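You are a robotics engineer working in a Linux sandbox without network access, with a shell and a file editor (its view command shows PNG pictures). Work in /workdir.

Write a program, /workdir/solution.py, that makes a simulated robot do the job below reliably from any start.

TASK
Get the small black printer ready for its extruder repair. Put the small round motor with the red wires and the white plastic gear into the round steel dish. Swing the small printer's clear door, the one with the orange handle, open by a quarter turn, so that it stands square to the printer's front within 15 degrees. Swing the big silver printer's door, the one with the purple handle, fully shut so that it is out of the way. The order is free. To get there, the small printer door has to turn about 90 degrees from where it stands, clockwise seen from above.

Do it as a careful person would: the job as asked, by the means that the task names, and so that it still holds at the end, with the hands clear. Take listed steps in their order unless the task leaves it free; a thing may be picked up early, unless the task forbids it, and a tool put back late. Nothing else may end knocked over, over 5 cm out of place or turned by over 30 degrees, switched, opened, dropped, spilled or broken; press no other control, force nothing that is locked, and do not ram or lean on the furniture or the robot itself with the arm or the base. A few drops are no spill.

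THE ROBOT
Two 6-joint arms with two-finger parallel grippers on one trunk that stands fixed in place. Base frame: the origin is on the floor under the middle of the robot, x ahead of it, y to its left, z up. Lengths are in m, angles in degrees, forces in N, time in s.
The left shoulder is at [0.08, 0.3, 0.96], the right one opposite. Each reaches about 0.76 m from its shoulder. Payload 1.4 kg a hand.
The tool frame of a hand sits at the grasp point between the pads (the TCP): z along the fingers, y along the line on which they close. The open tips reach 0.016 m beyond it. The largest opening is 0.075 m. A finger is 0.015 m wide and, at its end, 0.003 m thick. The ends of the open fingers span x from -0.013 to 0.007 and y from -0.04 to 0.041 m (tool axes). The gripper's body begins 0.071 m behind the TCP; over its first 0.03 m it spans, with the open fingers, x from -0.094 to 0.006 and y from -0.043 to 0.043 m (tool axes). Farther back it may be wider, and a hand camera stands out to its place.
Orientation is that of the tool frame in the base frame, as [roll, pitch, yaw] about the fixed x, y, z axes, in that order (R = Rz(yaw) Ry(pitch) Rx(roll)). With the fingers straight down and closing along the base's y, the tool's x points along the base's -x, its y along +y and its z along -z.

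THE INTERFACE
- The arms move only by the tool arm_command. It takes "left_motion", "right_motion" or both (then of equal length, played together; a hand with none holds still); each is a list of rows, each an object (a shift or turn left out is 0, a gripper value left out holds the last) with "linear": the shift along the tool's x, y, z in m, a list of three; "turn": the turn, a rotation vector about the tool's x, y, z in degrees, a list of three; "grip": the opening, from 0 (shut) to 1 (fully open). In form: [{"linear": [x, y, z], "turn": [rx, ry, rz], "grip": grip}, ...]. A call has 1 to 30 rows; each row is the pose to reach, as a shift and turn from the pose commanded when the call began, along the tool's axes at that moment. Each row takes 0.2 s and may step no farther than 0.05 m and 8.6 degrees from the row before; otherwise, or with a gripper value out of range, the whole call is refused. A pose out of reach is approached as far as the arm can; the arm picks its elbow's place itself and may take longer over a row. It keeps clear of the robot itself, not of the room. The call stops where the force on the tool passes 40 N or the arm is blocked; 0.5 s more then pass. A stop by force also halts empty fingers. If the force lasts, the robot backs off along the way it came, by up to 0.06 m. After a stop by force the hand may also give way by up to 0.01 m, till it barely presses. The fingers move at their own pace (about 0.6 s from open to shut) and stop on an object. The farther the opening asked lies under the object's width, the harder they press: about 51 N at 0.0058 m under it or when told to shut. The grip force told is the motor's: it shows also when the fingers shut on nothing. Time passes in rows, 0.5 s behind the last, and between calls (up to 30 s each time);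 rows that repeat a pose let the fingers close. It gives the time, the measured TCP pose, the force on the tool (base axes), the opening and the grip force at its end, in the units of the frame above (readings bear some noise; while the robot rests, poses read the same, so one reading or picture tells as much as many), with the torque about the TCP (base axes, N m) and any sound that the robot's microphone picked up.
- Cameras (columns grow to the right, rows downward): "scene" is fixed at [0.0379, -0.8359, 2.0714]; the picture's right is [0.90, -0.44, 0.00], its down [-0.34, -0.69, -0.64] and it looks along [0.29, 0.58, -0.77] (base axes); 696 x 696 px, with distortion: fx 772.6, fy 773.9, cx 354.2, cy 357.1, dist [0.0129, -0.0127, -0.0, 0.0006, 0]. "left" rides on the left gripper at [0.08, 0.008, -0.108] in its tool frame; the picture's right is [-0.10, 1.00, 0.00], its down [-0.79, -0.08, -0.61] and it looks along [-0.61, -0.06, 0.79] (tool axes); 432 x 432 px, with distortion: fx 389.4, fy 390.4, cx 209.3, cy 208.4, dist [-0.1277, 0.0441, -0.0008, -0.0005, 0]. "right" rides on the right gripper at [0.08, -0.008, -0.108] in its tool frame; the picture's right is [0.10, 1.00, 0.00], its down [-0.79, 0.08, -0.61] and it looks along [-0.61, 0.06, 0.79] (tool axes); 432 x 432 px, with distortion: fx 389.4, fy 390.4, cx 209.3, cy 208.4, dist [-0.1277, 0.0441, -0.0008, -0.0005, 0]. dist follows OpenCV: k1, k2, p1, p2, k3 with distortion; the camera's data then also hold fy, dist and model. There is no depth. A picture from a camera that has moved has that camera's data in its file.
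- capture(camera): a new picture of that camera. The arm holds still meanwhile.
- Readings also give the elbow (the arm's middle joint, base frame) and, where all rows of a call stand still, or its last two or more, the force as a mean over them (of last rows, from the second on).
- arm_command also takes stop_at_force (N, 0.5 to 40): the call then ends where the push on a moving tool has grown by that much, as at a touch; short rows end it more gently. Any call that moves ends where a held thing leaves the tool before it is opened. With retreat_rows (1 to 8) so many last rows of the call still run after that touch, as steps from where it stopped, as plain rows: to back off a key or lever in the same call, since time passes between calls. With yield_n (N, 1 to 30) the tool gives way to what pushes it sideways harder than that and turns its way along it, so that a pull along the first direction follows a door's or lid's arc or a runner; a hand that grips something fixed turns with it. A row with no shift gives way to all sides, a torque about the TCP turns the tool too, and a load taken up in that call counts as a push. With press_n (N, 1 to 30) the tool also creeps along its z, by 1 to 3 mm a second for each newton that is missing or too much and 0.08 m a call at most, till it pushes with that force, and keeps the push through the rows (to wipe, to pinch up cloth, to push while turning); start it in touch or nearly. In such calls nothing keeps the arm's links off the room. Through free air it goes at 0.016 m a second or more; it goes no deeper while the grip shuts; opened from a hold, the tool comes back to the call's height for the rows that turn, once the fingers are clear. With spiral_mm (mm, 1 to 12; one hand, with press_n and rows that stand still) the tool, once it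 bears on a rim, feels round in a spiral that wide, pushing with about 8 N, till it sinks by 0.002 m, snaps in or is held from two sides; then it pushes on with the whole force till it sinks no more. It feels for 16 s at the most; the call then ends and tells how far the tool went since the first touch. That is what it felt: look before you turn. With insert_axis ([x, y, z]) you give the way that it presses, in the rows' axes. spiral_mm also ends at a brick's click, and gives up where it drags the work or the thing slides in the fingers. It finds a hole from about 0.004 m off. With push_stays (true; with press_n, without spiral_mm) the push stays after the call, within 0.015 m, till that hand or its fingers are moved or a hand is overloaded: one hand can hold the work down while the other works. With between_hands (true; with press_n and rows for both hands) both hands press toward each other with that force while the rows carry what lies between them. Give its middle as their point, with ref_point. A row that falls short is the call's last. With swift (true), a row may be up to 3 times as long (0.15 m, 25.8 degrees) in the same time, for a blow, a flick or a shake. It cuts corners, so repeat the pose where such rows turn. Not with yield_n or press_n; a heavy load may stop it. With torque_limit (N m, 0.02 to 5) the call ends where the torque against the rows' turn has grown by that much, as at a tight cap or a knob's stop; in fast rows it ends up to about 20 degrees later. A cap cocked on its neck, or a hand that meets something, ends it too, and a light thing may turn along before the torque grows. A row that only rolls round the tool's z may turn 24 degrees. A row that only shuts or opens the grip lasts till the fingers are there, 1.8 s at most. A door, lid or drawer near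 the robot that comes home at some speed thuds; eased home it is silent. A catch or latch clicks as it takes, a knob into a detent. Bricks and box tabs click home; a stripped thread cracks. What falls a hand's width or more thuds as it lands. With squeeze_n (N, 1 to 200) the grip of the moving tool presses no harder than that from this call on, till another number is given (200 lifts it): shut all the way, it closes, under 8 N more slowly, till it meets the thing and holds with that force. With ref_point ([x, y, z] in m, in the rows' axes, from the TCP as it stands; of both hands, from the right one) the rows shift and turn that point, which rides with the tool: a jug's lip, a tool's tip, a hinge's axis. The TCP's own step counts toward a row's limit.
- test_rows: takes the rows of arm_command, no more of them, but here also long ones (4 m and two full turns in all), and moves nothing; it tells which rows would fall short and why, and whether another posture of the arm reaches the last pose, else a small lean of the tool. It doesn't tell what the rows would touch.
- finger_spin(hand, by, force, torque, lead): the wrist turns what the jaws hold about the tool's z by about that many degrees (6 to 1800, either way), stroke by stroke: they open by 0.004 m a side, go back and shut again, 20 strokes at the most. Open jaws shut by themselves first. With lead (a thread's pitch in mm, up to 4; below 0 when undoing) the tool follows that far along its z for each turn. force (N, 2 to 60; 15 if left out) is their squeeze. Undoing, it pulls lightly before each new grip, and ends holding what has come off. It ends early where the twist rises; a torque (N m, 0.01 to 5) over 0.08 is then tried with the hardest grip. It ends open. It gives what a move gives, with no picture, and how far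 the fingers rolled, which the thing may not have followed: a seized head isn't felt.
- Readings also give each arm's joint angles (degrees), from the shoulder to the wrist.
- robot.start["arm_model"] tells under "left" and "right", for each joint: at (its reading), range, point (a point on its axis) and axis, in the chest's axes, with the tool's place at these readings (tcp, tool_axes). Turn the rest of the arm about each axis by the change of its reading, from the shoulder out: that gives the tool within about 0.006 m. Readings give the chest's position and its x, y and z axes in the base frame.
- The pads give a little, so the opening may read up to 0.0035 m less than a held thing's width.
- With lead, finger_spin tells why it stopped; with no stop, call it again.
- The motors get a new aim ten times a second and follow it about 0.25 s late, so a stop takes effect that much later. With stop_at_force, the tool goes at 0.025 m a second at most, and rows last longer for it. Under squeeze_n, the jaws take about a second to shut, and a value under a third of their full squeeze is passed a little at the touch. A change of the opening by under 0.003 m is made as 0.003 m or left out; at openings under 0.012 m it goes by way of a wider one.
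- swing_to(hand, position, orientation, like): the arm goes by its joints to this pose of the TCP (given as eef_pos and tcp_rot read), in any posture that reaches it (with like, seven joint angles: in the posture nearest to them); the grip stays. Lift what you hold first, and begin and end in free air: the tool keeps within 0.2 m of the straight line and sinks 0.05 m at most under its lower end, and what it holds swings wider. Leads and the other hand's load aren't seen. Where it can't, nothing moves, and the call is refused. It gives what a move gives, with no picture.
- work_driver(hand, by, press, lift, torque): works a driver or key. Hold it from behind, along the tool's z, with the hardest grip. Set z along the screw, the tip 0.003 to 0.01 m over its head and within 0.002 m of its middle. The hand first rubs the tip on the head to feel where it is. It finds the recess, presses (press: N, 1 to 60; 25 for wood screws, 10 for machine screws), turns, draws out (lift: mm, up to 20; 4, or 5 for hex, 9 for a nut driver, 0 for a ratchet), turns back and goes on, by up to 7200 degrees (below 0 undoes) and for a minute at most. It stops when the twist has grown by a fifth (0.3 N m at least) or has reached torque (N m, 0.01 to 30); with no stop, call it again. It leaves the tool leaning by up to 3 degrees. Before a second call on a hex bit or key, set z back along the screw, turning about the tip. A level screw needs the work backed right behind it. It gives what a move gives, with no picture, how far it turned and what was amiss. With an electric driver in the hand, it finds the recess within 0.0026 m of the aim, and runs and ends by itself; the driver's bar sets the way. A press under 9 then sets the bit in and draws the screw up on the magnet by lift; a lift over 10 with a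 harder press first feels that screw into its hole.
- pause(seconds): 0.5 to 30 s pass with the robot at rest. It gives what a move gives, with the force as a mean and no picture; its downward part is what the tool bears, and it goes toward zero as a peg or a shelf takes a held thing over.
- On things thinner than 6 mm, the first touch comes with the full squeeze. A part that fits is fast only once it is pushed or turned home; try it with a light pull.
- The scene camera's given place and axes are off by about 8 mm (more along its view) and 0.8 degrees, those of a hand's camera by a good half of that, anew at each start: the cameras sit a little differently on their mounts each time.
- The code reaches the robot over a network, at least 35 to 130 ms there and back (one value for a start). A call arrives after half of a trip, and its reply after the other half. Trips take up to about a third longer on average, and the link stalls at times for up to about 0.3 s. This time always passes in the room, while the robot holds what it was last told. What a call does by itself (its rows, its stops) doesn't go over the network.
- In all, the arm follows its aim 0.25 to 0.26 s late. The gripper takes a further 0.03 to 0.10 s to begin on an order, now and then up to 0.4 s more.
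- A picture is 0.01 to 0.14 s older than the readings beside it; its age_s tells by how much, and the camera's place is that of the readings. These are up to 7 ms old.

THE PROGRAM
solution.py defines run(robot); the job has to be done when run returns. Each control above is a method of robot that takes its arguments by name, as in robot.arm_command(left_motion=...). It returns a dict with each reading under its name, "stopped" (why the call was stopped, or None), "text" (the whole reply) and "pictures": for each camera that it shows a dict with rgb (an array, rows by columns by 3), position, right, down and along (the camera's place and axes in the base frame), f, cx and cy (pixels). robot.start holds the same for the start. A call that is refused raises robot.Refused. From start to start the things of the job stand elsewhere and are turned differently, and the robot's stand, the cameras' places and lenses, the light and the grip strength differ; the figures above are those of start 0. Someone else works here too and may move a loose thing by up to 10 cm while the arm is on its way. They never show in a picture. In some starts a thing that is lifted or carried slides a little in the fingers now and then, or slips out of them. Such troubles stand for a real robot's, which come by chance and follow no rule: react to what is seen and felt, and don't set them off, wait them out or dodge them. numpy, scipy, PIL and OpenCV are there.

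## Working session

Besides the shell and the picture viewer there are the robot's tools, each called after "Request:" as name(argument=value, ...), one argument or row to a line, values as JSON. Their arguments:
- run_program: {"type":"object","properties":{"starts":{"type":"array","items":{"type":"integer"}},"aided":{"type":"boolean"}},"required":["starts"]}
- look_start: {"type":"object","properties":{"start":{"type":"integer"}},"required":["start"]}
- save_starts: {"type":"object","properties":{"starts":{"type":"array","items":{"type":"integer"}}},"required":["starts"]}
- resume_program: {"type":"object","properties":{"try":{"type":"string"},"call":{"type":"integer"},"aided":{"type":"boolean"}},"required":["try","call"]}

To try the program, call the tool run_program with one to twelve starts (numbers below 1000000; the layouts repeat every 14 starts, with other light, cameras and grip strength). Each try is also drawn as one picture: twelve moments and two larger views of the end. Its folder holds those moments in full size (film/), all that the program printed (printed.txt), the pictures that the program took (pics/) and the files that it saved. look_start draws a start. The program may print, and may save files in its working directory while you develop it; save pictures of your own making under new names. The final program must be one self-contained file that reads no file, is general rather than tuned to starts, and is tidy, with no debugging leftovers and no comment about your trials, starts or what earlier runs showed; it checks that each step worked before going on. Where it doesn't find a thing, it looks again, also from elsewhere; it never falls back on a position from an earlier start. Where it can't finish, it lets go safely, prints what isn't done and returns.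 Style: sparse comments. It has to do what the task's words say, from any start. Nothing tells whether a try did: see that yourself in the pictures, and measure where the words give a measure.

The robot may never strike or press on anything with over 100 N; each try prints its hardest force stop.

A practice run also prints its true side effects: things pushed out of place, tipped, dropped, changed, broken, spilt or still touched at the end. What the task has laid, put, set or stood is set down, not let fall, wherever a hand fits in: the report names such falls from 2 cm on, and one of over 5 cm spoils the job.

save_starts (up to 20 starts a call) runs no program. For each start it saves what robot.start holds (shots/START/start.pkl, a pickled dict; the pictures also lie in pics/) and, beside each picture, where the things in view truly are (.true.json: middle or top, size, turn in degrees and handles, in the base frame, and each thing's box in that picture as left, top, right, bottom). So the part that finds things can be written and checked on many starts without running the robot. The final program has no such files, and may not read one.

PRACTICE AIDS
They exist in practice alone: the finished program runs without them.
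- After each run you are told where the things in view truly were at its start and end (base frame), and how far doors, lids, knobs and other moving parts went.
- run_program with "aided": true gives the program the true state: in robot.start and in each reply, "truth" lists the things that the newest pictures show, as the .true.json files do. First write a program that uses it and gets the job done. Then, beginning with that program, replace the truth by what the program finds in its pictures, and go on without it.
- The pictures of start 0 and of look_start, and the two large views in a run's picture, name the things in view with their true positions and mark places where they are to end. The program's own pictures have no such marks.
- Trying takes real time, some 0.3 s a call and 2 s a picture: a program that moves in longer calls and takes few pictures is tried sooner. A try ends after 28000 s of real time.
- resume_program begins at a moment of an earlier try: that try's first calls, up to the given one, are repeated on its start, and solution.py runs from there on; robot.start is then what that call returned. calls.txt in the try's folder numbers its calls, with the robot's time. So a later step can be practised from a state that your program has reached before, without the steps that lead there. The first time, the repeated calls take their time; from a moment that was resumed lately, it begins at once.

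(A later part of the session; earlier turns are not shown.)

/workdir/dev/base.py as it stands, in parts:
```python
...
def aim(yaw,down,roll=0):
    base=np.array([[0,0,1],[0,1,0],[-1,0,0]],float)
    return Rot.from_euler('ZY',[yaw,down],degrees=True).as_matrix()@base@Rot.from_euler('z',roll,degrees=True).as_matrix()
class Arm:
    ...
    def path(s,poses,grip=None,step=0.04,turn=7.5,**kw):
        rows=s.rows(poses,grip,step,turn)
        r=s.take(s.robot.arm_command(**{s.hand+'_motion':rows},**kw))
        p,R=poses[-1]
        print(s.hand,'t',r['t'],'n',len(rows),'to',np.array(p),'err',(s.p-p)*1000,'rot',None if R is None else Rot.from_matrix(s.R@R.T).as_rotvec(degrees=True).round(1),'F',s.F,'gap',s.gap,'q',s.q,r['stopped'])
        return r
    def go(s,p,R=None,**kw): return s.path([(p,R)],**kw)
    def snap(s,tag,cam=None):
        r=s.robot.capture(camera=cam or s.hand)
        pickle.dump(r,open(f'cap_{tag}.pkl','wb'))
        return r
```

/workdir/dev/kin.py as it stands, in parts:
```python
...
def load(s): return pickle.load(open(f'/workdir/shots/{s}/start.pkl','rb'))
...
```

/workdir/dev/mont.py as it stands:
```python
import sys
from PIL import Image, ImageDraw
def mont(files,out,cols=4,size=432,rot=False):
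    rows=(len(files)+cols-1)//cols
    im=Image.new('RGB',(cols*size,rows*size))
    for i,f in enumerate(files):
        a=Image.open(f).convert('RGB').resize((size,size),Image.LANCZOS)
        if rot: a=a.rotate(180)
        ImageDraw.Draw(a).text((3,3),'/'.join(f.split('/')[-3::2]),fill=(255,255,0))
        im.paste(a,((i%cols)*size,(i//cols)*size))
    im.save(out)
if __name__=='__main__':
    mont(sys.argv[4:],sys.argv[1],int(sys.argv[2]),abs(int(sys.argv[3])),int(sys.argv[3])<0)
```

View /workdir/tmp/a.png

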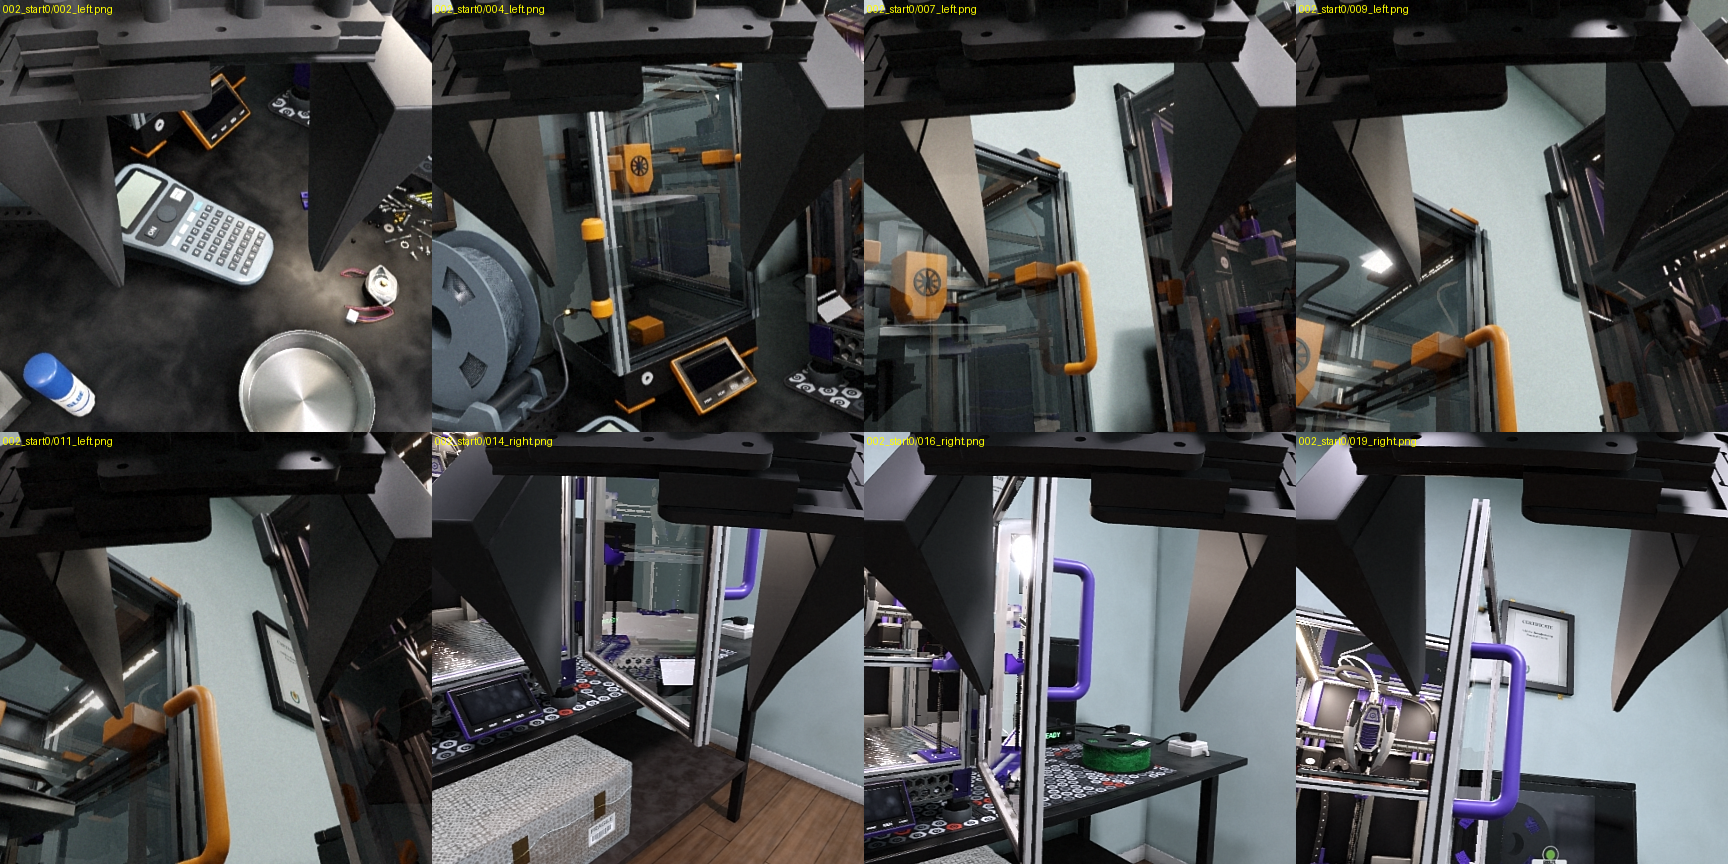

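```bash
cd /workdir; cat > dev/cam.py <<'E'
import numpy as np, cv2, pickle
from scipy.spatial.transform import Rotation as Rot
class Cam:
    def __init__(s,p):
        s.rgb=p['rgb']; s.c=np.array(p['position'],float)
        R=np.array([p['right'],p['down'],p['along']],float).T
        u,_,vt=np.linalg.svd(R); s.R=u@vt
        s.K=np.array([[p['f'],0,p['cx']],[0,p.get('fy',p['f']),p['cy']],[0,0,1.]]); s.d=np.array(p.get('dist',[0]*5),float)
    def proj(s,P,R=None,c=None):
        R=s.R if R is None else R; c=s.c if c is None else c
        X=(np.atleast_2d(P)-c)@R
        return cv2.projectPoints(X.reshape(-1,1,3),np.zeros(3),np.zeros(3),s.K,s.d)[0].reshape(-1,2)
    def ray(s,uv):
        n=cv2.undistortPoints(np.array(uv,float).reshape(-1,1,2),s.K,s.d).reshape(-1,2)
        d=np.c_[n,np.ones(len(n))]@s.R.T
        return d/np.linalg.norm(d,axis=1)[:,None]
    def hit(s,uv,z):
        d=s.ray(uv); return s.c+d*((z-s.c[2])/d[:,2])[:,None]
E
python3 - <<'E'
import sys; sys.path.insert(0,'/workdir/dev')
from cam import *
import json
np.set_printoptions(precision=1,suppress=True,linewidth=170)
r=pickle.load(open('/workdir/runs/002_start0/cap_a0.pkl','rb'))
c=Cam(r['pictures']['left'])
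for t in r['truth']:
    print(t['name'],t.get('box'),c.proj(t['centre']),[k for k in t])
for s in range(20):
    d=pickle.load(open(f'/workdir/shots/{s}/start.pkl','rb'))
    c=Cam(d['pictures']['left'])
    out=[]
    for t in json.load(open(f'/workdir/shots/{s}/pics/000_left.true.json'))['things']:
        if 'button' in t['name']:
            b=np.array(t['box']); out.append((b[:2]+b[2:])/2-c.proj(t['centre'])[0])
    c=Cam(d['pictures']['scene']); o2=[]
    for t in json.load(open(f'/workdir/shots/{s}/pics/000_scene.true.json'))['things']:
        if 'button' in t['name']:
            b=np.array(t['box']); o2.append((b[:2]+b[2:])/2-c.proj(t['centre'])[0])
    print(s,np.array(out).ravel(),'scene',np.array(o2).ravel())
E
```

```text
small round motor None [[ 62.5 140.1]] ['name', 'centre', 'size', 'yaw', 'tilt', 'foot_top_z']
steel parts dish None [[130.   34.7]] ['name', 'centre', 'size', 'yaw', 'tilt', 'foot_top_z']
white gear None [[ 169.3 -156.5]] ['name', 'centre', 'size', 'yaw', 'tilt', 'foot_top_z']
small printer door None [[229.8 505.2]] ['name', 'centre', 'handles', 'moves', 'axis', 'pivot', 'now', 'shut_open']
big printer door None [[-1074.7   775.1]] ['name', 'centre', 'handles', 'moves', 'axis', 'pivot', 'now', 'shut_open']
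glue stick None [[376.1  52.1]] ['name', 'centre', 'size', 'yaw', 'tilt', 'foot_top_z']
printer print button None [[-158.3  286.8]] ['name', 'centre', 'handles', 'moves', 'axis', 'now', 'shut_open']
label maker power button None [[281.1 208.9]] ['name', 'centre', 'handles', 'moves', 'axis', 'now', 'shut_open']
printer heat button None [[-160.   294.1]] ['name', 'centre', 'handles', 'moves', 'axis', 'now', 'shut_open']
printer home button None [[-161.2  301.6]] ['name', 'centre', 'handles', 'moves', 'axis', 'now', 'shut_open']
printer bed button None [[-162.3  308.4]] ['name', 'centre', 'handles', 'moves', 'axis', 'now', 'shut_open']
label maker None [[249.5 212.2]] ['name', 'centre', 'size', 'yaw', 'tilt', 'foot_top_z']
label maker print button None [[254.5 245.2]] ['name', 'centre', 'handles', 'moves', 'axis', 'now', 'shut_open']
large brass insert None [[449.7  41.6]] ['name', 'centre', 'moves', 'axis', 'now', 'shut_open']
printer light button None [[-163.4  315.3]] ['name', 'centre', 'handles', 'moves', 'axis', 'now', 'shut_open']
printed block None [[442.9  38. ]] ['name', 'centre', 'size', 'yaw', 'tilt', 'foot_top_z']Traceback (most recent call last):
  File "<stdin>", line 15, in <module>
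KeyError: 'box'
```

```bash
cd /workdir; cat shots/0/pics/000_left.true.json | head -c 1500; echo; python3 - <<'E'
import sys; sys.path.insert(0,'/workdir/dev')
from cam import *
import json
np.set_printoptions(precision=1,suppress=True,linewidth=170)
for s in range(20):
    d=pickle.load(open(f'/workdir/shots/{s}/start.pkl','rb'))
    c=Cam(d['pictures']['left'])
    out=[]
    for t in json.load(open(f'/workdir/shots/{s}/pics/000_left.true.json'))['things']:
        if 'label' in t['name'] and 'button' in t['name'] and 'box' in t:
            b=np.array(t['box']); out.append((b[:2]+b[2:])/2-c.proj(t['centre'])[0])
    c=Cam(d['pictures']['scene']); o2=[]
    for t in json.load(open(f'/workdir/shots/{s}/pics/000_scene.true.json'))['things']:
        if 'button' in t['name'] and 'box' in t:
            b=np.array(t['box']); o2.append((b[:2]+b[2:])/2-c.proj(t['centre'])[0])
    print(s,np.array(out).ravel(),'scene',np.array(o2).ravel())
E
```

```text
{"time_s": 0.0, "things": [{"name": "small round motor", "centre": [0.483, 0.139, 0.76], "size": [0.072, 0.071, 0.022], "yaw": -37.0, "tilt": 0, "foot_top_z": [0.749, 0.771], "box": [-14, 168, 57, 239]}, {"name": "steel parts dish", "centre": [0.39, 0.231, 0.766], "size": [0.112, 0.11, 0.032], "yaw": 140.0, "tilt": 0, "foot_top_z": [0.75, 0.781], "box": [-4, -19, 191, 169]}, {"name": "white gear", "centre": [0.267, 0.283, 0.757], "size": [0.027, 0.024, 0.024], "yaw": -53.0, "tilt": 22, "foot_top_z": [0.741, 0.774]}, {"name": "small printer door", "centre": [0.762, 0.281, 1.002], "handles": [[0.803, 0.201, 1.013]], "moves": "turns", "axis": [0.0, 0.0, -1.0], "pivot": [0.67, 0.369, 0.988], "now": 0.0, "shut_open": [0.0, 115.0]}, {"name": "big printer door", "centre": [0.682, -0.415, 1.038], "handles": [[0.566, -0.52, 1.043]],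 "moves": "turns", "axis": [0.0, 0.0, 1.0], "pivot": [0.828, -0.329, 1.038], "now": 70.0, "shut_open": [0.0, 160.0]}, {"name": "glue stick", "centre": [0.414, 0.428, 0.798], "size": [0.025, 0.024, 0.097], "yaw": -45.0, "tilt": 0, "foot_top_z": [0.75, 0.847], "box": [385, 50, 441, 134]}, {"name": "label maker power button", "centre": [0.569, 0.354, 0.79], "handles": [[0.569, 0.354, 0.791]], "moves": "slides", "axis": [0.07, 0.12, -0.99], "now": -0.0, "shut_open": [0.0, 0.002], "box": [292, 272, 313, 289]}, {"name": "label maker", "centre": [0.582, 0.322, 0.775], "size": [0.108, 0.202, 0.049], "yaw": -31.0, "tilt": 0, "foot_top_z": [0.75, 0.799], "box": [149,
0 [  0.2 -12.5   1.4 -14.1] scene [ -4.   -8.9  -4.2  -9.3  -0.9 -11.   -0.5 -11.3  -1.1 -11.4]
1 [ 7.1 -2.5  6.4 -1.2] scene [-4.8 11.1 -5.  12.  -5.4 11.3 -4.9 11.1 -5.2 10.1]
2 [ 4.2 -6.9] scene [-1.9  1.5 -2.5  1.2]
3 [-3.   5.6 -3.   7.6] scene [4.7 9.8 5.  9.5 7.1 8.2 6.8 8.5]
4 [-2.8  6.5 -5.1  7.3] scene [-12.5  -8.3 -11.8  -7.7 -12.7  -7.3 -12.1  -7.8 -13.1  -7.6]
5 [ 8.6 -4.2 10.8 -2.5] scene []
6 [] scene [-3.1 -0.4 -3.9 -0.8]
7 [17.3  1.7 17.8  3.9] scene [ 3.7 -1.5  3.6 -1.7]
8 [2.9 5.  1.1 6.4] scene [-3.2 -2.3 -2.7 -2.5]
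9 [ 4.7 -4.9  1.8 -6.8] scene [-10.   -5.3 -11.3  -6.4]
10 [ 1.1 -6.8 -0.3 -8.2] scene [3.6 3.1 4.1 3.9 3.2 2.9 3.3 3.2 3.1 2.8]
11 [  2.5 -23.9   3.4 -25.3] scene [-4.3  5.  -4.2  5.2]
12 [] scene [12.3 -9.2 10.7 -8.6]
13 [12.3  3.6 12.5  3.6] scene [-1.7 10.  -0.5  9.8  2.  11.3  2.1 10.8]
14 [ 2.9 -6.8  2.9 -4.6] scene [-2.3  7.4 -1.5  7.5 -2.7  6.7 -2.7  7.3 -2.7  6.6]
15 [-9.5 -5.9 -9.3 -4.8] scene [-9.5 11.  -9.2 10.4]
16 [ -3.9 -10.5] scene [ 3.1 -1.2  2.8 -1.3]
17 [-2.9 10.2 -3.2 12.1] scene [ -4.4 -11.1  -4.6 -10.7  -9.1  -7.9  -9.   -7.8]
18 [-6.5  8.2 -7.4  8.5] scene [-4.9 -4.1 -4.8 -4.2 -6.6 -4.5 -6.1 -5. ]
19 [ 6.4 -3.   8.7 -3.1] scene [-22.8   6.6 -22.8   6.9]
```

```bash
cd /workdir; cat > dev/t2.py <<'E'
def run(robot):
    T={t['name']:t for t in robot.start['truth']}
    L=Arm(robot,'left')
    m=np.array(T['small round motor']['centre']); g=np.array(T['white gear']['centre']); d=np.array(T['steel parts dish']['centre'])
    k=[0]
    def see(p,R,**kw):
        r=L.go(p,R,**kw); c=robot.capture(camera='left'); c['read']=r
        pickle.dump(c,open(f'cap_{k[0]:02d}.pkl','wb')); k[0]+=1
    def at(c,z,dx=0,dy=0): return [c[0]+dx,c[1]+dy,z]
    see(at(d,0.97),aim(0,90))
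    see(at(d,0.97,-0.08,0),aim(0,90))
    see(at(d,0.97,-0.06,0.12),aim(0,90))
    see(at(d,0.97,-0.02,-0.1),aim(0,90))
    see(at(d,0.97,0.05,-0.1),aim(-30,80))
    see(at(d,0.92,-0.05,-0.05),aim(0,110))
    see(at(d,0.90,-0.05,0),aim(0,90))
    see(at(m,0.88,-0.03),aim(0,90))
    see(at(m,0.84),aim(0,90))
    see(at(m,0.81),aim(0,90))
    see(at(m,0.81),aim(0,90),grip=0.6)
    see(at(m,0.81),aim(0,90),grip=0.3)
    see(at(m,0.81),aim(0,90),grip=0.0)
    L.snap('s','scene')
    see(at(m,0.82),aim(45,90),grip=1)
    see(at(m,0.82),aim(-45,90))
    see(at(m,0.82),aim(-90,90))
    see(at(d,0.86),aim(-45,90))
    see(at(d,0.86),aim(0,90))
    see(at(g,0.86),aim(0,90))
    see(at(g,0.81),aim(0,90))
    see(at(g,0.81),aim(-45,90))
    see(at(g,0.81),aim(45,90))
    see(at(g,0.90),aim(0,90))
E
cat dev/base.py dev/t2.py > solution.py
```

```text
(no output)
```

Request:
run_program(
  starts=[0,11],
  aided=true,
)

```text
start 0: the program ran to its end; ended at 39 s after 47 calls; force stops 0; side effects: none; picture: runs/003_start0/film.png
truly, at the start (base frame, m): small round motor middle [0.483, 0.139, 0.76], turned -37.0 degrees; steel parts dish middle [0.39, 0.231, 0.766], turned 140.0 degrees; white gear middle [0.267, 0.283, 0.757], turned -53.0 degrees; small printer door middle [0.762, 0.281, 1.002], turned to 0.0 degrees (shut 0.0, open 115.0); big printer door middle [0.682, -0.415, 1.038], turned to 70.0 degrees (shut 0.0, open 160.0); glue stick middle [0.414, 0.428, 0.798], turned -45.0 degrees; label maker power button middle [0.569, 0.354, 0.79], slid to -0.0 (shut 0.0, open 0.002); label maker middle [0.582, 0.322, 0.775], turned -31.0 degrees; printed block middle [0.417, 0.502, 0.76], turned -45.0 degrees; label maker print button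 middle [0.617, 0.325, 0.79], slid to -0.0 (shut 0.0, open 0.002); filament end middle [0.349, 0.498, 0.752], turned -37.0 degrees; steel drive gear middle [0.586, 0.171, 0.754], turned -15.0 degrees; printer print button middle [0.64, -0.223, 0.796], slid to -0.0 (shut 0.0, open 0.002); printer heat button middle [0.654, -0.237, 0.796], slid to -0.0 (shut 0.0, open 0.002); purple spacer middle [0.62, 0.17, 0.753], turned -3.0 degrees; printer home button middle [0.669, -0.251, 0.796], slid to -0.0 (shut 0.0, open 0.002)
truly, at the end (base frame, m): small round motor middle [0.483, 0.139, 0.76], turned -37.0 degrees; steel parts dish middle [0.39, 0.231, 0.766], turned 140.0 degrees; white gear middle [0.267, 0.283, 0.757], turned -53.0 degrees; small printer door middle [0.762, 0.281, 1.002], turned to 0.0 degrees (shut 0.0, open 115.0); big printer door middle [0.682, -0.415, 1.038], turned to 70.0 degrees (shut 0.0, open 160.0); glue stick middle [0.414, 0.428, 0.798], turned -45.0 degrees; printer print button middle [0.64, -0.223, 0.796], slid to -0.0 (shut 0.0, open 0.002); printer heat button middle [0.654, -0.237, 0.796], slid to -0.0 (shut 0.0, open 0.002); printer home button middle [0.669, -0.251, 0.796], slid to -0.0 (shut 0.0, open 0.002); printed block middle [0.417, 0.502, 0.76], turned -45.0 degrees; printer bed button middle [0.683, -0.264, 0.796], slid to -0.0 (shut 0.0, open 0.002); printer light button middle [0.698, -0.278, 0.796], slid to -0.0 (shut 0.0, open 0.002); threaded rod middle [0.643, -0.102, 0.95], turned to -0.0 degrees (shut 0.0, open 360.0); label maker power button middle [0.569, 0.354, 0.79], slid to -0.0 (shut 0.0, open 0.002); label maker middle [0.582, 0.322, 0.775], turned -31.0 degrees; pliers middle [0.218, 0.612, 0.758],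 turned -41.0 degrees
truly, parts that move: small printer door turns from 0 (shut) to 115 (open) degrees: 0 at the start, 0 to 0 on the way, 0 at the end; big printer door turns from 0 (shut) to 160 (open) degrees: 70 at the start, 70 to 70 on the way, 70 at the end; label maker power button slides from 0 (shut) to 2 (open) mm: -0 at the start, -0 to -0 on the way, -0 at the end; label maker print button slides from 0 (shut) to 2 (open) mm: -0 at the start, -0 to -0 on the way, -0 at the end; printer print button slides from 0 (shut) to 2 (open) mm: -0 at the start, -0 to -0 on the way, -0 at the end; printer heat button slides from 0 (shut) to 2 (open) mm: -0 at the start, -0 to -0 on the way, -0 at the end; printer home button slides from 0 (shut) to 2 (open) mm: -0 at the start, -0 to -0 on the way, -0 at the end; printer bed button slides from 0 (shut) to 2 (open) mm: -0 at the start, -0 to -0 on the way, -0 at the end
[0.453 0.139 0.88 ] err [-0.9  3.8  5.1] rot [-0.5 -0.6  0.1] F [-10.4   5.7  -1.4] gap 0.075 q [19.7 45.7  0.  62.3 71.3 89.8 19.8] None
left t 13.1 n 2 to [0.483 0.139 0.84 ] err [-3.3 -2.7 -0.8] rot [ 0.1  0.2 -0.2] F [-8.7  2.7  0.2] gap 0.075 q [19.5 57.1  0.  52.1 71.  90.  19.3] None
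left t 14.0 n 1 to [0.483 0.139 0.81 ] err [ 3.5 -0.9  2.7] rot [-0.2 -0.5 -0.2] F [ 7.2 -4.1  1.3] gap 0.075 q [19.  59.1  0.  54.3 66.  90.  18.8] None
left t 14.9 n 1 to [0.483 0.139 0.81 ] err [-0.1  1.  -2. ] rot [ 0.3  0.1 -0.1] F [ 6.1 -2.6  0.8] gap 0.0451 q [19.  59.1  0.  55.4 65.6 90.2 18.9] None
left t 16.3 n 1 to [0.483 0.139 0.81 ] err [-0.6  0.8 -2.1] rot [ 0.3  0.3 -0. ] F [-2.6  0.6  1.1] gap 0.023 q [19.  59.2  0.  55.4 65.8 90.2 19. ] None
left t 17.6 n 1 to [0.483 0.139 0.81 ] err [-1.6  0.9 -2.3] rot [0.4 0.5 0.1] F [-3.5  2.5 -1.3] gap 0.0 q [19.  59.2  0.  55.5 65.9 90.2 19.1] None
left t 19.6 n 6 to [0.483 0.139 0.82 ] err [-0.2 -0.4 -5.1] rot [ 0.3  0.4 -0.4] F [ 7.8 -3.3 -0.2] gap 0.0747 q [16.1 52.8  0.  65.7 61.9 90.2 60.7] None
left t 22.7 n 12 to [0.483 0.139 0.82 ] err [1.  3.3 1.3] rot [0.  0.  1.4] F [-3.9  1.9 -1. ] gap 0.0747 q [ 22.4  58.    0.   54.6  67.5  90.  -21.2] None
left t 24.8 n 7 to [0.483 0.139 0.82 ] err [ 0.8 -0.3 -0.3] rot [ 0.   0.1 -0. ] F [ 6.1 -3.4 -0.2] gap 0.0747 q [ 25.8  51.7   0.   66.7  61.7  89.9 -64.2] None
left t 26.9 n 7 to [0.39  0.231 0.86 ] err [-0.2 -1.6  0.6] rot [-0.3 -0.1 -1.6] F [ 7.9 -2.7 -1.4] gap 0.0747 q [ 15.8  27.    0.   98.7  54.1  89.8 -30.8] None
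left t 29.2 n 7 to [0.39  0.231 0.86 ] err [ 0.7 -0.4  4.8] rot [-0.4 -0.9  0.3] F [ 0.4 -0.1  0.5] gap 0.0747 q [10.3 27.3  0.  97.1 54.6 89.8 10.6] None
left t 30.7 n 4 to [0.267 0.283 0.86 ] err [-0.1 -1.7 -1.6] rot [-0.1  0.7  0.4] F [ 5.3 -1.6  0.1] gap 0.0747 q [  4.1   3.4   0.  130.2  47.1  89.9   4.5] None
left t 31.8 n 2 to [0.267 0.283 0.81 ] err [2.2 0.  2.4] rot [-0.1 -0.8  0.1] F [-2.9 -0.7  2.2] gap 0.0747 q [  3.8   9.1   0.  136.3  33.8  90.    3.9] None
left t 33.9 n 7 to [0.267 0.283 0.81 ] err [-2.2  2.  -3.3] rot [0.3 0.8 0.4] F [ 1.5  1.  -1.4] gap 0.0747 q [ 11.1   9.2   0.  138.3  33.4  90.1 -33.5] None
left t 37.0 n 12 to [0.267 0.283 0.81 ] err [-0.1  0.  -0.3] rot [ 0.1 -0.2 -1.1] F [ 2.1 -0.9  0.6] gap 0.0747 q [ -3.2   7.3   0.  139.4  33.1  90.1  40.7] None
left t 38.9 n 6 to [0.267 0.283 0.9  ] err [-1.9  1.7 -2.9] rot [-0.1  0.5  1.1] F [ 1.9  0.7 -2.1] gap 0.0747 q [  3.2  -1.2   0.  125.1  56.6  89.9   4.3] None

start 11: the program ran to its end; ended at 40 s after 47 calls; force stops 0; side effects: none; picture: runs/003_start11/film.png
truly, at the start (base frame, m): small round motor middle [0.485, 0.118, 0.76], turned -93.0 degrees; steel parts dish middle [0.424, 0.24, 0.766], turned -45.0 degrees; white gear middle [0.328, 0.303, 0.757], turned 92.0 degrees; small printer door middle [0.762, 0.281, 1.002], turned to 0.0 degrees (shut 0.0, open 115.0); big printer door middle [0.682, -0.415, 1.038], turned to 70.0 degrees (shut 0.0, open 160.0); glue stick middle [0.414, 0.428, 0.798], turned -45.0 degrees; label maker power button middle [0.569, 0.354, 0.79], slid to -0.0 (shut 0.0, open 0.002); label maker middle [0.582, 0.322, 0.775], turned -31.0 degrees; label maker print button middle [0.617, 0.325, 0.79], slid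 to -0.0 (shut 0.0, open 0.002); steel drive gear middle [0.586, 0.171, 0.754], turned -15.0 degrees; printer print button middle [0.64, -0.223, 0.796], slid to -0.0 (shut 0.0, open 0.002); printer heat button middle [0.654, -0.237, 0.796], slid to -0.0 (shut 0.0, open 0.002); printer home button middle [0.669, -0.251, 0.796], slid to -0.0 (shut 0.0, open 0.002); purple spacer middle [0.62, 0.17, 0.753], turned -3.0 degrees; printer bed button middle [0.683, -0.264, 0.796], slid to -0.0 (shut 0.0, open 0.002); 12 mm screw middle [0.524, 0.066, 0.752], turned -163.0 degrees
truly, at the end (base frame, m): small round motor middle [0.485, 0.118, 0.76], turned -93.0 degrees; steel parts dish middle [0.363, 0.22, 0.766], turned -45.0 degrees; white gear middle [0.328, 0.303, 0.757], turned 92.0 degrees; small printer door middle [0.762, 0.281, 1.002], turned to 0.0 degrees (shut 0.0, open 115.0); big printer door middle [0.682, -0.415, 1.038], turned to 70.0 degrees (shut 0.0, open 160.0); glue stick middle [0.414, 0.428, 0.798], turned -45.0 degrees; label maker power button middle [0.569, 0.354, 0.79], slid to -0.0 (shut 0.0, open 0.002); printer print button middle [0.64, -0.223, 0.796], slid to -0.0 (shut 0.0, open 0.002); printer heat button middle [0.654, -0.237, 0.796], slid to -0.0 (shut 0.0, open 0.002); printer home button middle [0.669, -0.251, 0.796], slid to -0.0 (shut 0.0, open 0.002); label maker middle [0.582, 0.322, 0.775], turned -31.0 degrees; printer bed button middle [0.683, -0.264, 0.796], slid to -0.0 (shut 0.0, open 0.002); label maker print button middle [0.617, 0.325, 0.79], slid to -0.0 (shut 0.0, open 0.002); printer light button middle [0.698, -0.278, 0.796], slid to -0.0 (shut 0.0, open 0.002); threaded rod middle [0.643, -0.102, 0.95], turned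 to -0.0 degrees (shut 0.0, open 360.0); steel drive gear middle [0.586, 0.171, 0.754], turned -15.0 degrees
truly, parts that move: small printer door turns from 0 (shut) to 115 (open) degrees: 0 at the start, 0 to 0 on the way, 0 at the end; big printer door turns from 0 (shut) to 160 (open) degrees: 70 at the start, 70 to 70 on the way, 70 at the end; label maker power button slides from 0 (shut) to 2 (open) mm: -0 at the start, -0 to -0 on the way, -0 at the end; label maker print button slides from 0 (shut) to 2 (open) mm: -0 at the start, -0 to -0 on the way, -0 at the end; printer print button slides from 0 (shut) to 2 (open) mm: -0 at the start, -0 to -0 on the way, -0 at the end; printer heat button slides from 0 (shut) to 2 (open) mm: -0 at the start, -0 to -0 on the way, -0 at the end; printer home button slides from 0 (shut) to 2 (open) mm: -0 at the start, -0 to -0 on the way, -0 at the end; printer bed button slides from 0 (shut) to 2 (open) mm: -0 at the start, -0 to -0 on the way, -0 at the end
ft t 12.3 n 4 to [0.455 0.118 0.88 ] err [ 0.5 -0.6  7.6] rot [-0.7 -0.6  0.1] F [-6.8  3.2 -0.9] gap 0.075 q [22.4 49.3  0.  55.4 74.5 89.6 22.6] None
left t 13.5 n 2 to [0.485 0.118 0.84 ] err [-2.7 -1.  -0.3] rot [0.2 0.1 0.4] F [-6.5  2.9  1.4] gap 0.075 q [21.5 60.5  0.  45.5 74.2 90.2 21.9] None
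left t 14.6 n 1 to [0.485 0.118 0.81 ] err [ 2.6 -1.  -0.4] rot [-0.  -0.2 -0.3] F [ 5.5 -2.5  0.5] gap 0.075 q [21.3 62.8  0.  48.  69.  90.1 20.9] None
left t 16.0 n 1 to [0.485 0.118 0.81 ] err [-0.5  1.  -3.5] rot [ 0.3  0.3 -0.3] F [ 1.8 -0.4  1.1] gap 0.045 q [21.2 62.6  0.  49.1 68.7 90.2 20.9] None
left t 17.0 n 1 to [0.485 0.118 0.81 ] err [-2.6  1.4 -5.7] rot [ 0.5  0.7 -0.1] F [-1.   0.5 -0.6] gap 0.023 q [21.2 62.6  0.  49.8 68.5 90.2 21.1] None
left t 18.5 n 1 to [0.485 0.118 0.81 ] err [-0.7  2.  -4.1] rot [0.1 0.3 0.1] F [ 3.7 -2.4 -0.6] gap 0.0 q [21.  62.2  0.  50.1 68.  90.  21.1] None
left t 20.6 n 6 to [0.485 0.118 0.82 ] err [ 0.4 -1.5  1.7] rot [ 0.1  0.1 -0.4] F [ 8.5 -2.9 -1.2] gap 0.075 q [18.5 54.5  0.  61.  64.6 90.  63.1] None
left t 24.0 n 12 to [0.485 0.118 0.82 ] err [1.8 1.9 2.5] rot [-0.4 -0.6  1. ] F [-6.8  1.9 -0.3] gap 0.075 q [ 24.6  60.9   0.   48.6  69.8  89.9 -19.4] None
left t 26.2 n 7 to [0.485 0.118 0.82 ] err [ 0.3  1.  -2.6] rot [0.3 0.7 0.1] F [ 7.7 -3.4 -0.1] gap 0.075 q [ 27.9  55.5   0.   60.2  65.1  89.9 -62. ] None
left t 28.2 n 6 to [0.424 0.24  0.86 ] err [-0.5 -1.4 -0.2] rot [-0.1 -0.5 -0.9] F [ 7.8 -2.6 -0.6] gap 0.075 q [ 13.3  33.    0.   89.5  57.   90.  -32.6] None
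left t 30.4 n 7 to [0.424 0.24  0.86 ] err [ 1.8 -0.5  6.3] rot [-0.3 -0.9 -0.1] F [ 5.6 -1.4  1.4] gap 0.075 q [ 8.3 34.1  0.  86.  58.9 89.8  8.2] None
left t 31.7 n 3 to [0.328 0.303 0.86 ] err [-0.1  0.5 -1.3] rot [-0.1  1.   0.7] F [ 5.5 -0.3  0.1] gap 0.075 q [ -0.8  15.8   0.  115.3  49.9  89.9   0. ] None
left t 32.9 n 2 to [0.328 0.303 0.81 ] err [0.5 0.  3. ] rot [ 0.  -0.9  0.2] F [ 0.5 -0.3  1.3] gap 0.075 q [ -0.6  19.8   0.  121.7  37.6  90.   -0.4] None
left t 35.0 n 7 to [0.328 0.303 0.81 ] err [-2.9  0.  -5.6] rot [0.1 0.9 0.4] F [ 3.2  0.7 -1.6] gap 0.075 q [  5.3  20.    0.  124.4  36.6  90.  -39.3] None
left t 38.2 n 12 to [0.328 0.303 0.81 ] err [ 0.3 -1.4  0.9] rot [-0.1 -0.4 -1.2] F [ 4.6  1.3 -1.9] gap 0.075 q [ -6.1  18.6   0.  124.1  36.9  89.9  37.7] None
left t 40.2 n 6 to [0.328 0.303 0.9  ] err [-2.1  0.3 -2.7] rot [-0.   0.7  0.9] F [-1.2  0.6 -1.9] gap 0.075 q [ -0.7  11.9   0.  110.8  58.1  90.    0.1] None
```

```bash
cd /workdir
python3 dev/mont.py tmp/a.png 4 432 $(ls runs/003_start0/pics/*left.png | grep -v 000_ | sed -n '1,2p;6p;8,10p;12,14p;20,22p')
```

```text
(no output)
```

View /workdir/tmp/a.png

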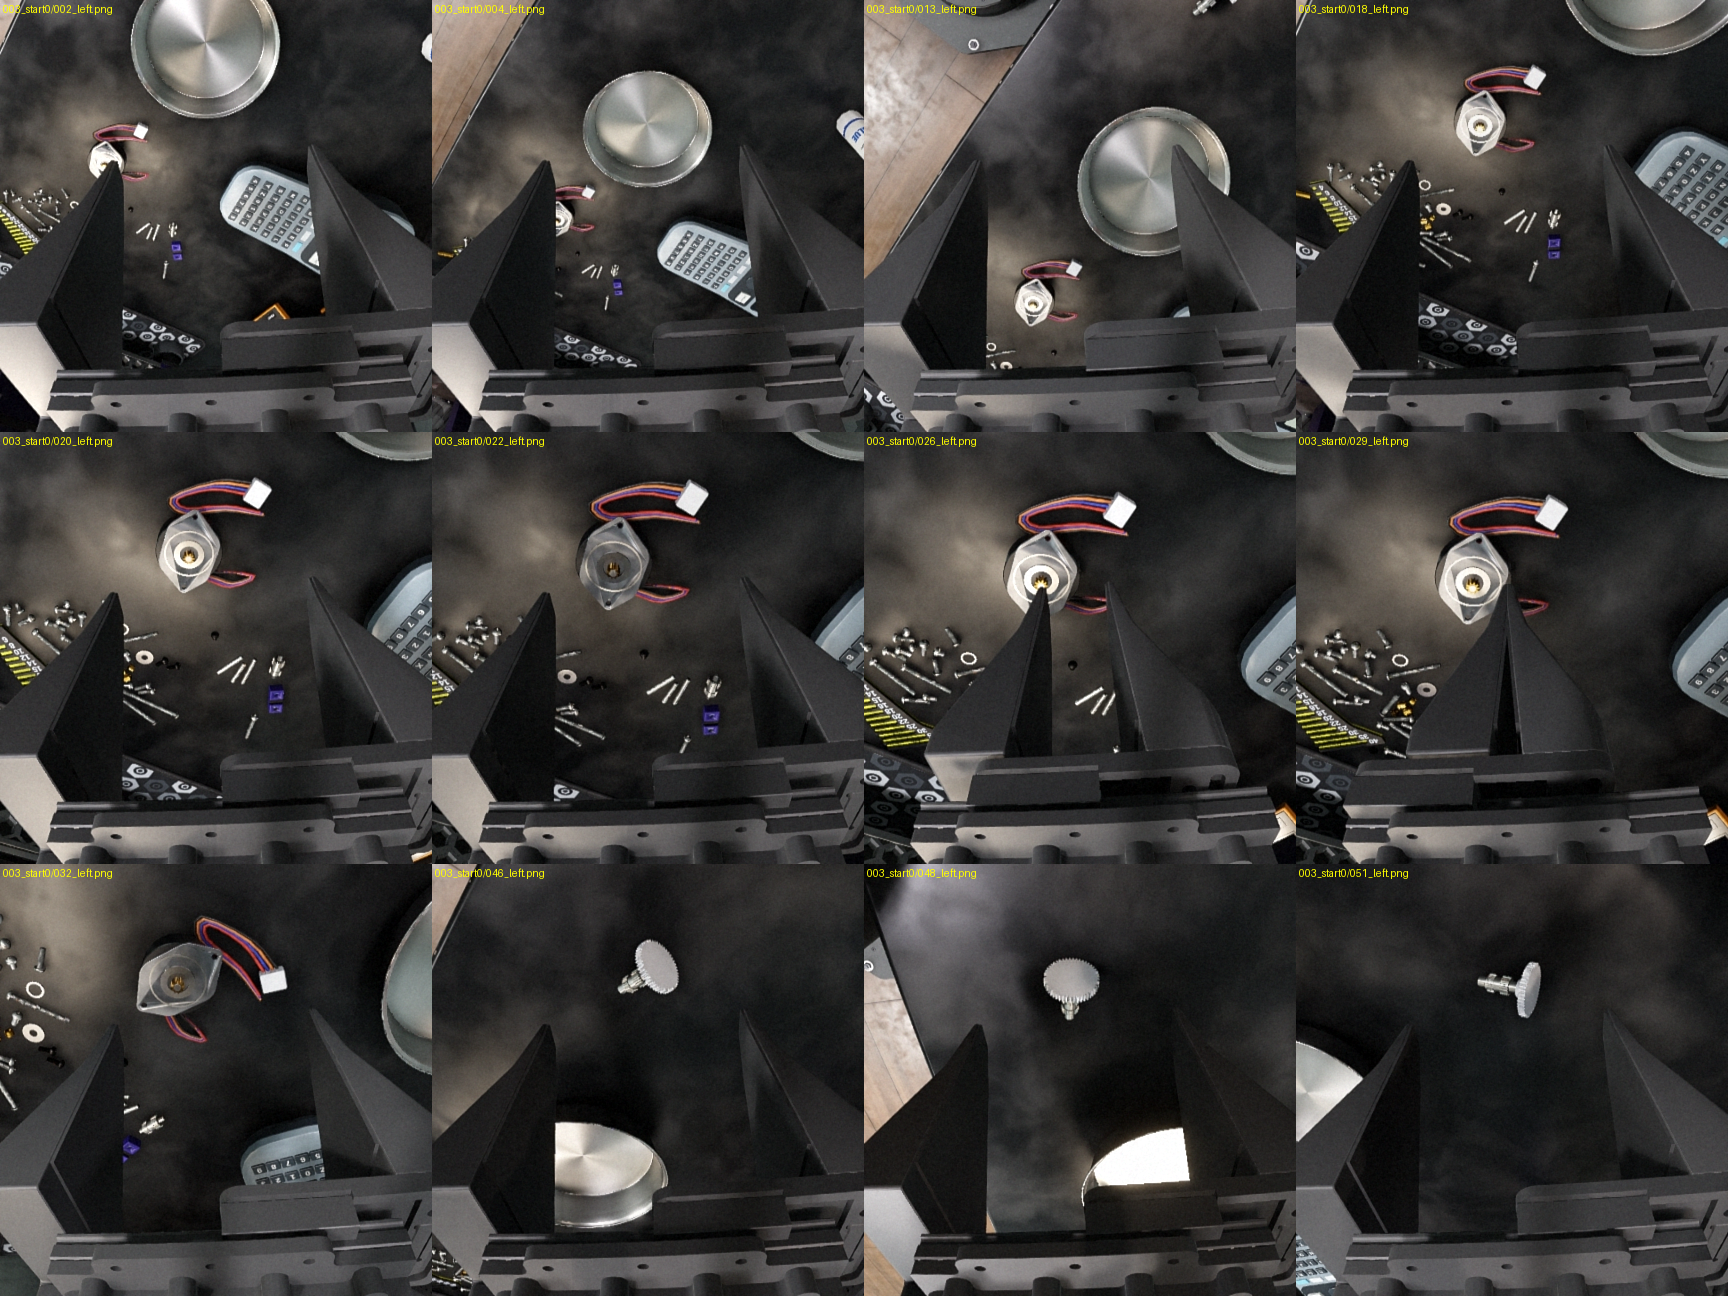

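```bash
cd /workdir; cat > tmp/tips.py <<'E'
import sys; sys.path.insert(0,'/workdir/dev')
from cam import *
from PIL import Image
def crop(f,x0,y0,x1,y1,z,g=0.6):
    a=np.array(Image.open(f).convert('RGB'))[y0:y1,x0:x1]
    a=(255*(a/255.)**g).astype(np.uint8)
    return cv2.resize(a,None,fx=z,fy=z,interpolation=cv2.INTER_CUBIC)
A=crop('runs/003_start0/pics/022_left.png',130,30,290,190,5,0.8)
B=crop('runs/003_start0/pics/051_left.png',160,80,260,180,8,0.8)
Image.fromarray(np.hstack([A,B])).save('tmp/a.png')
E
python3 tmp/tips.py; ls runs/003_start0/film | head -20
```

```text
00_0s.png
01_6s.png
02_6s.png
03_12s.png
04_18s.png
05_18s.png
06_18s.png
07_25s.png
08_31s.png
09_37s.png
10_37s.png
11_39s.png
```

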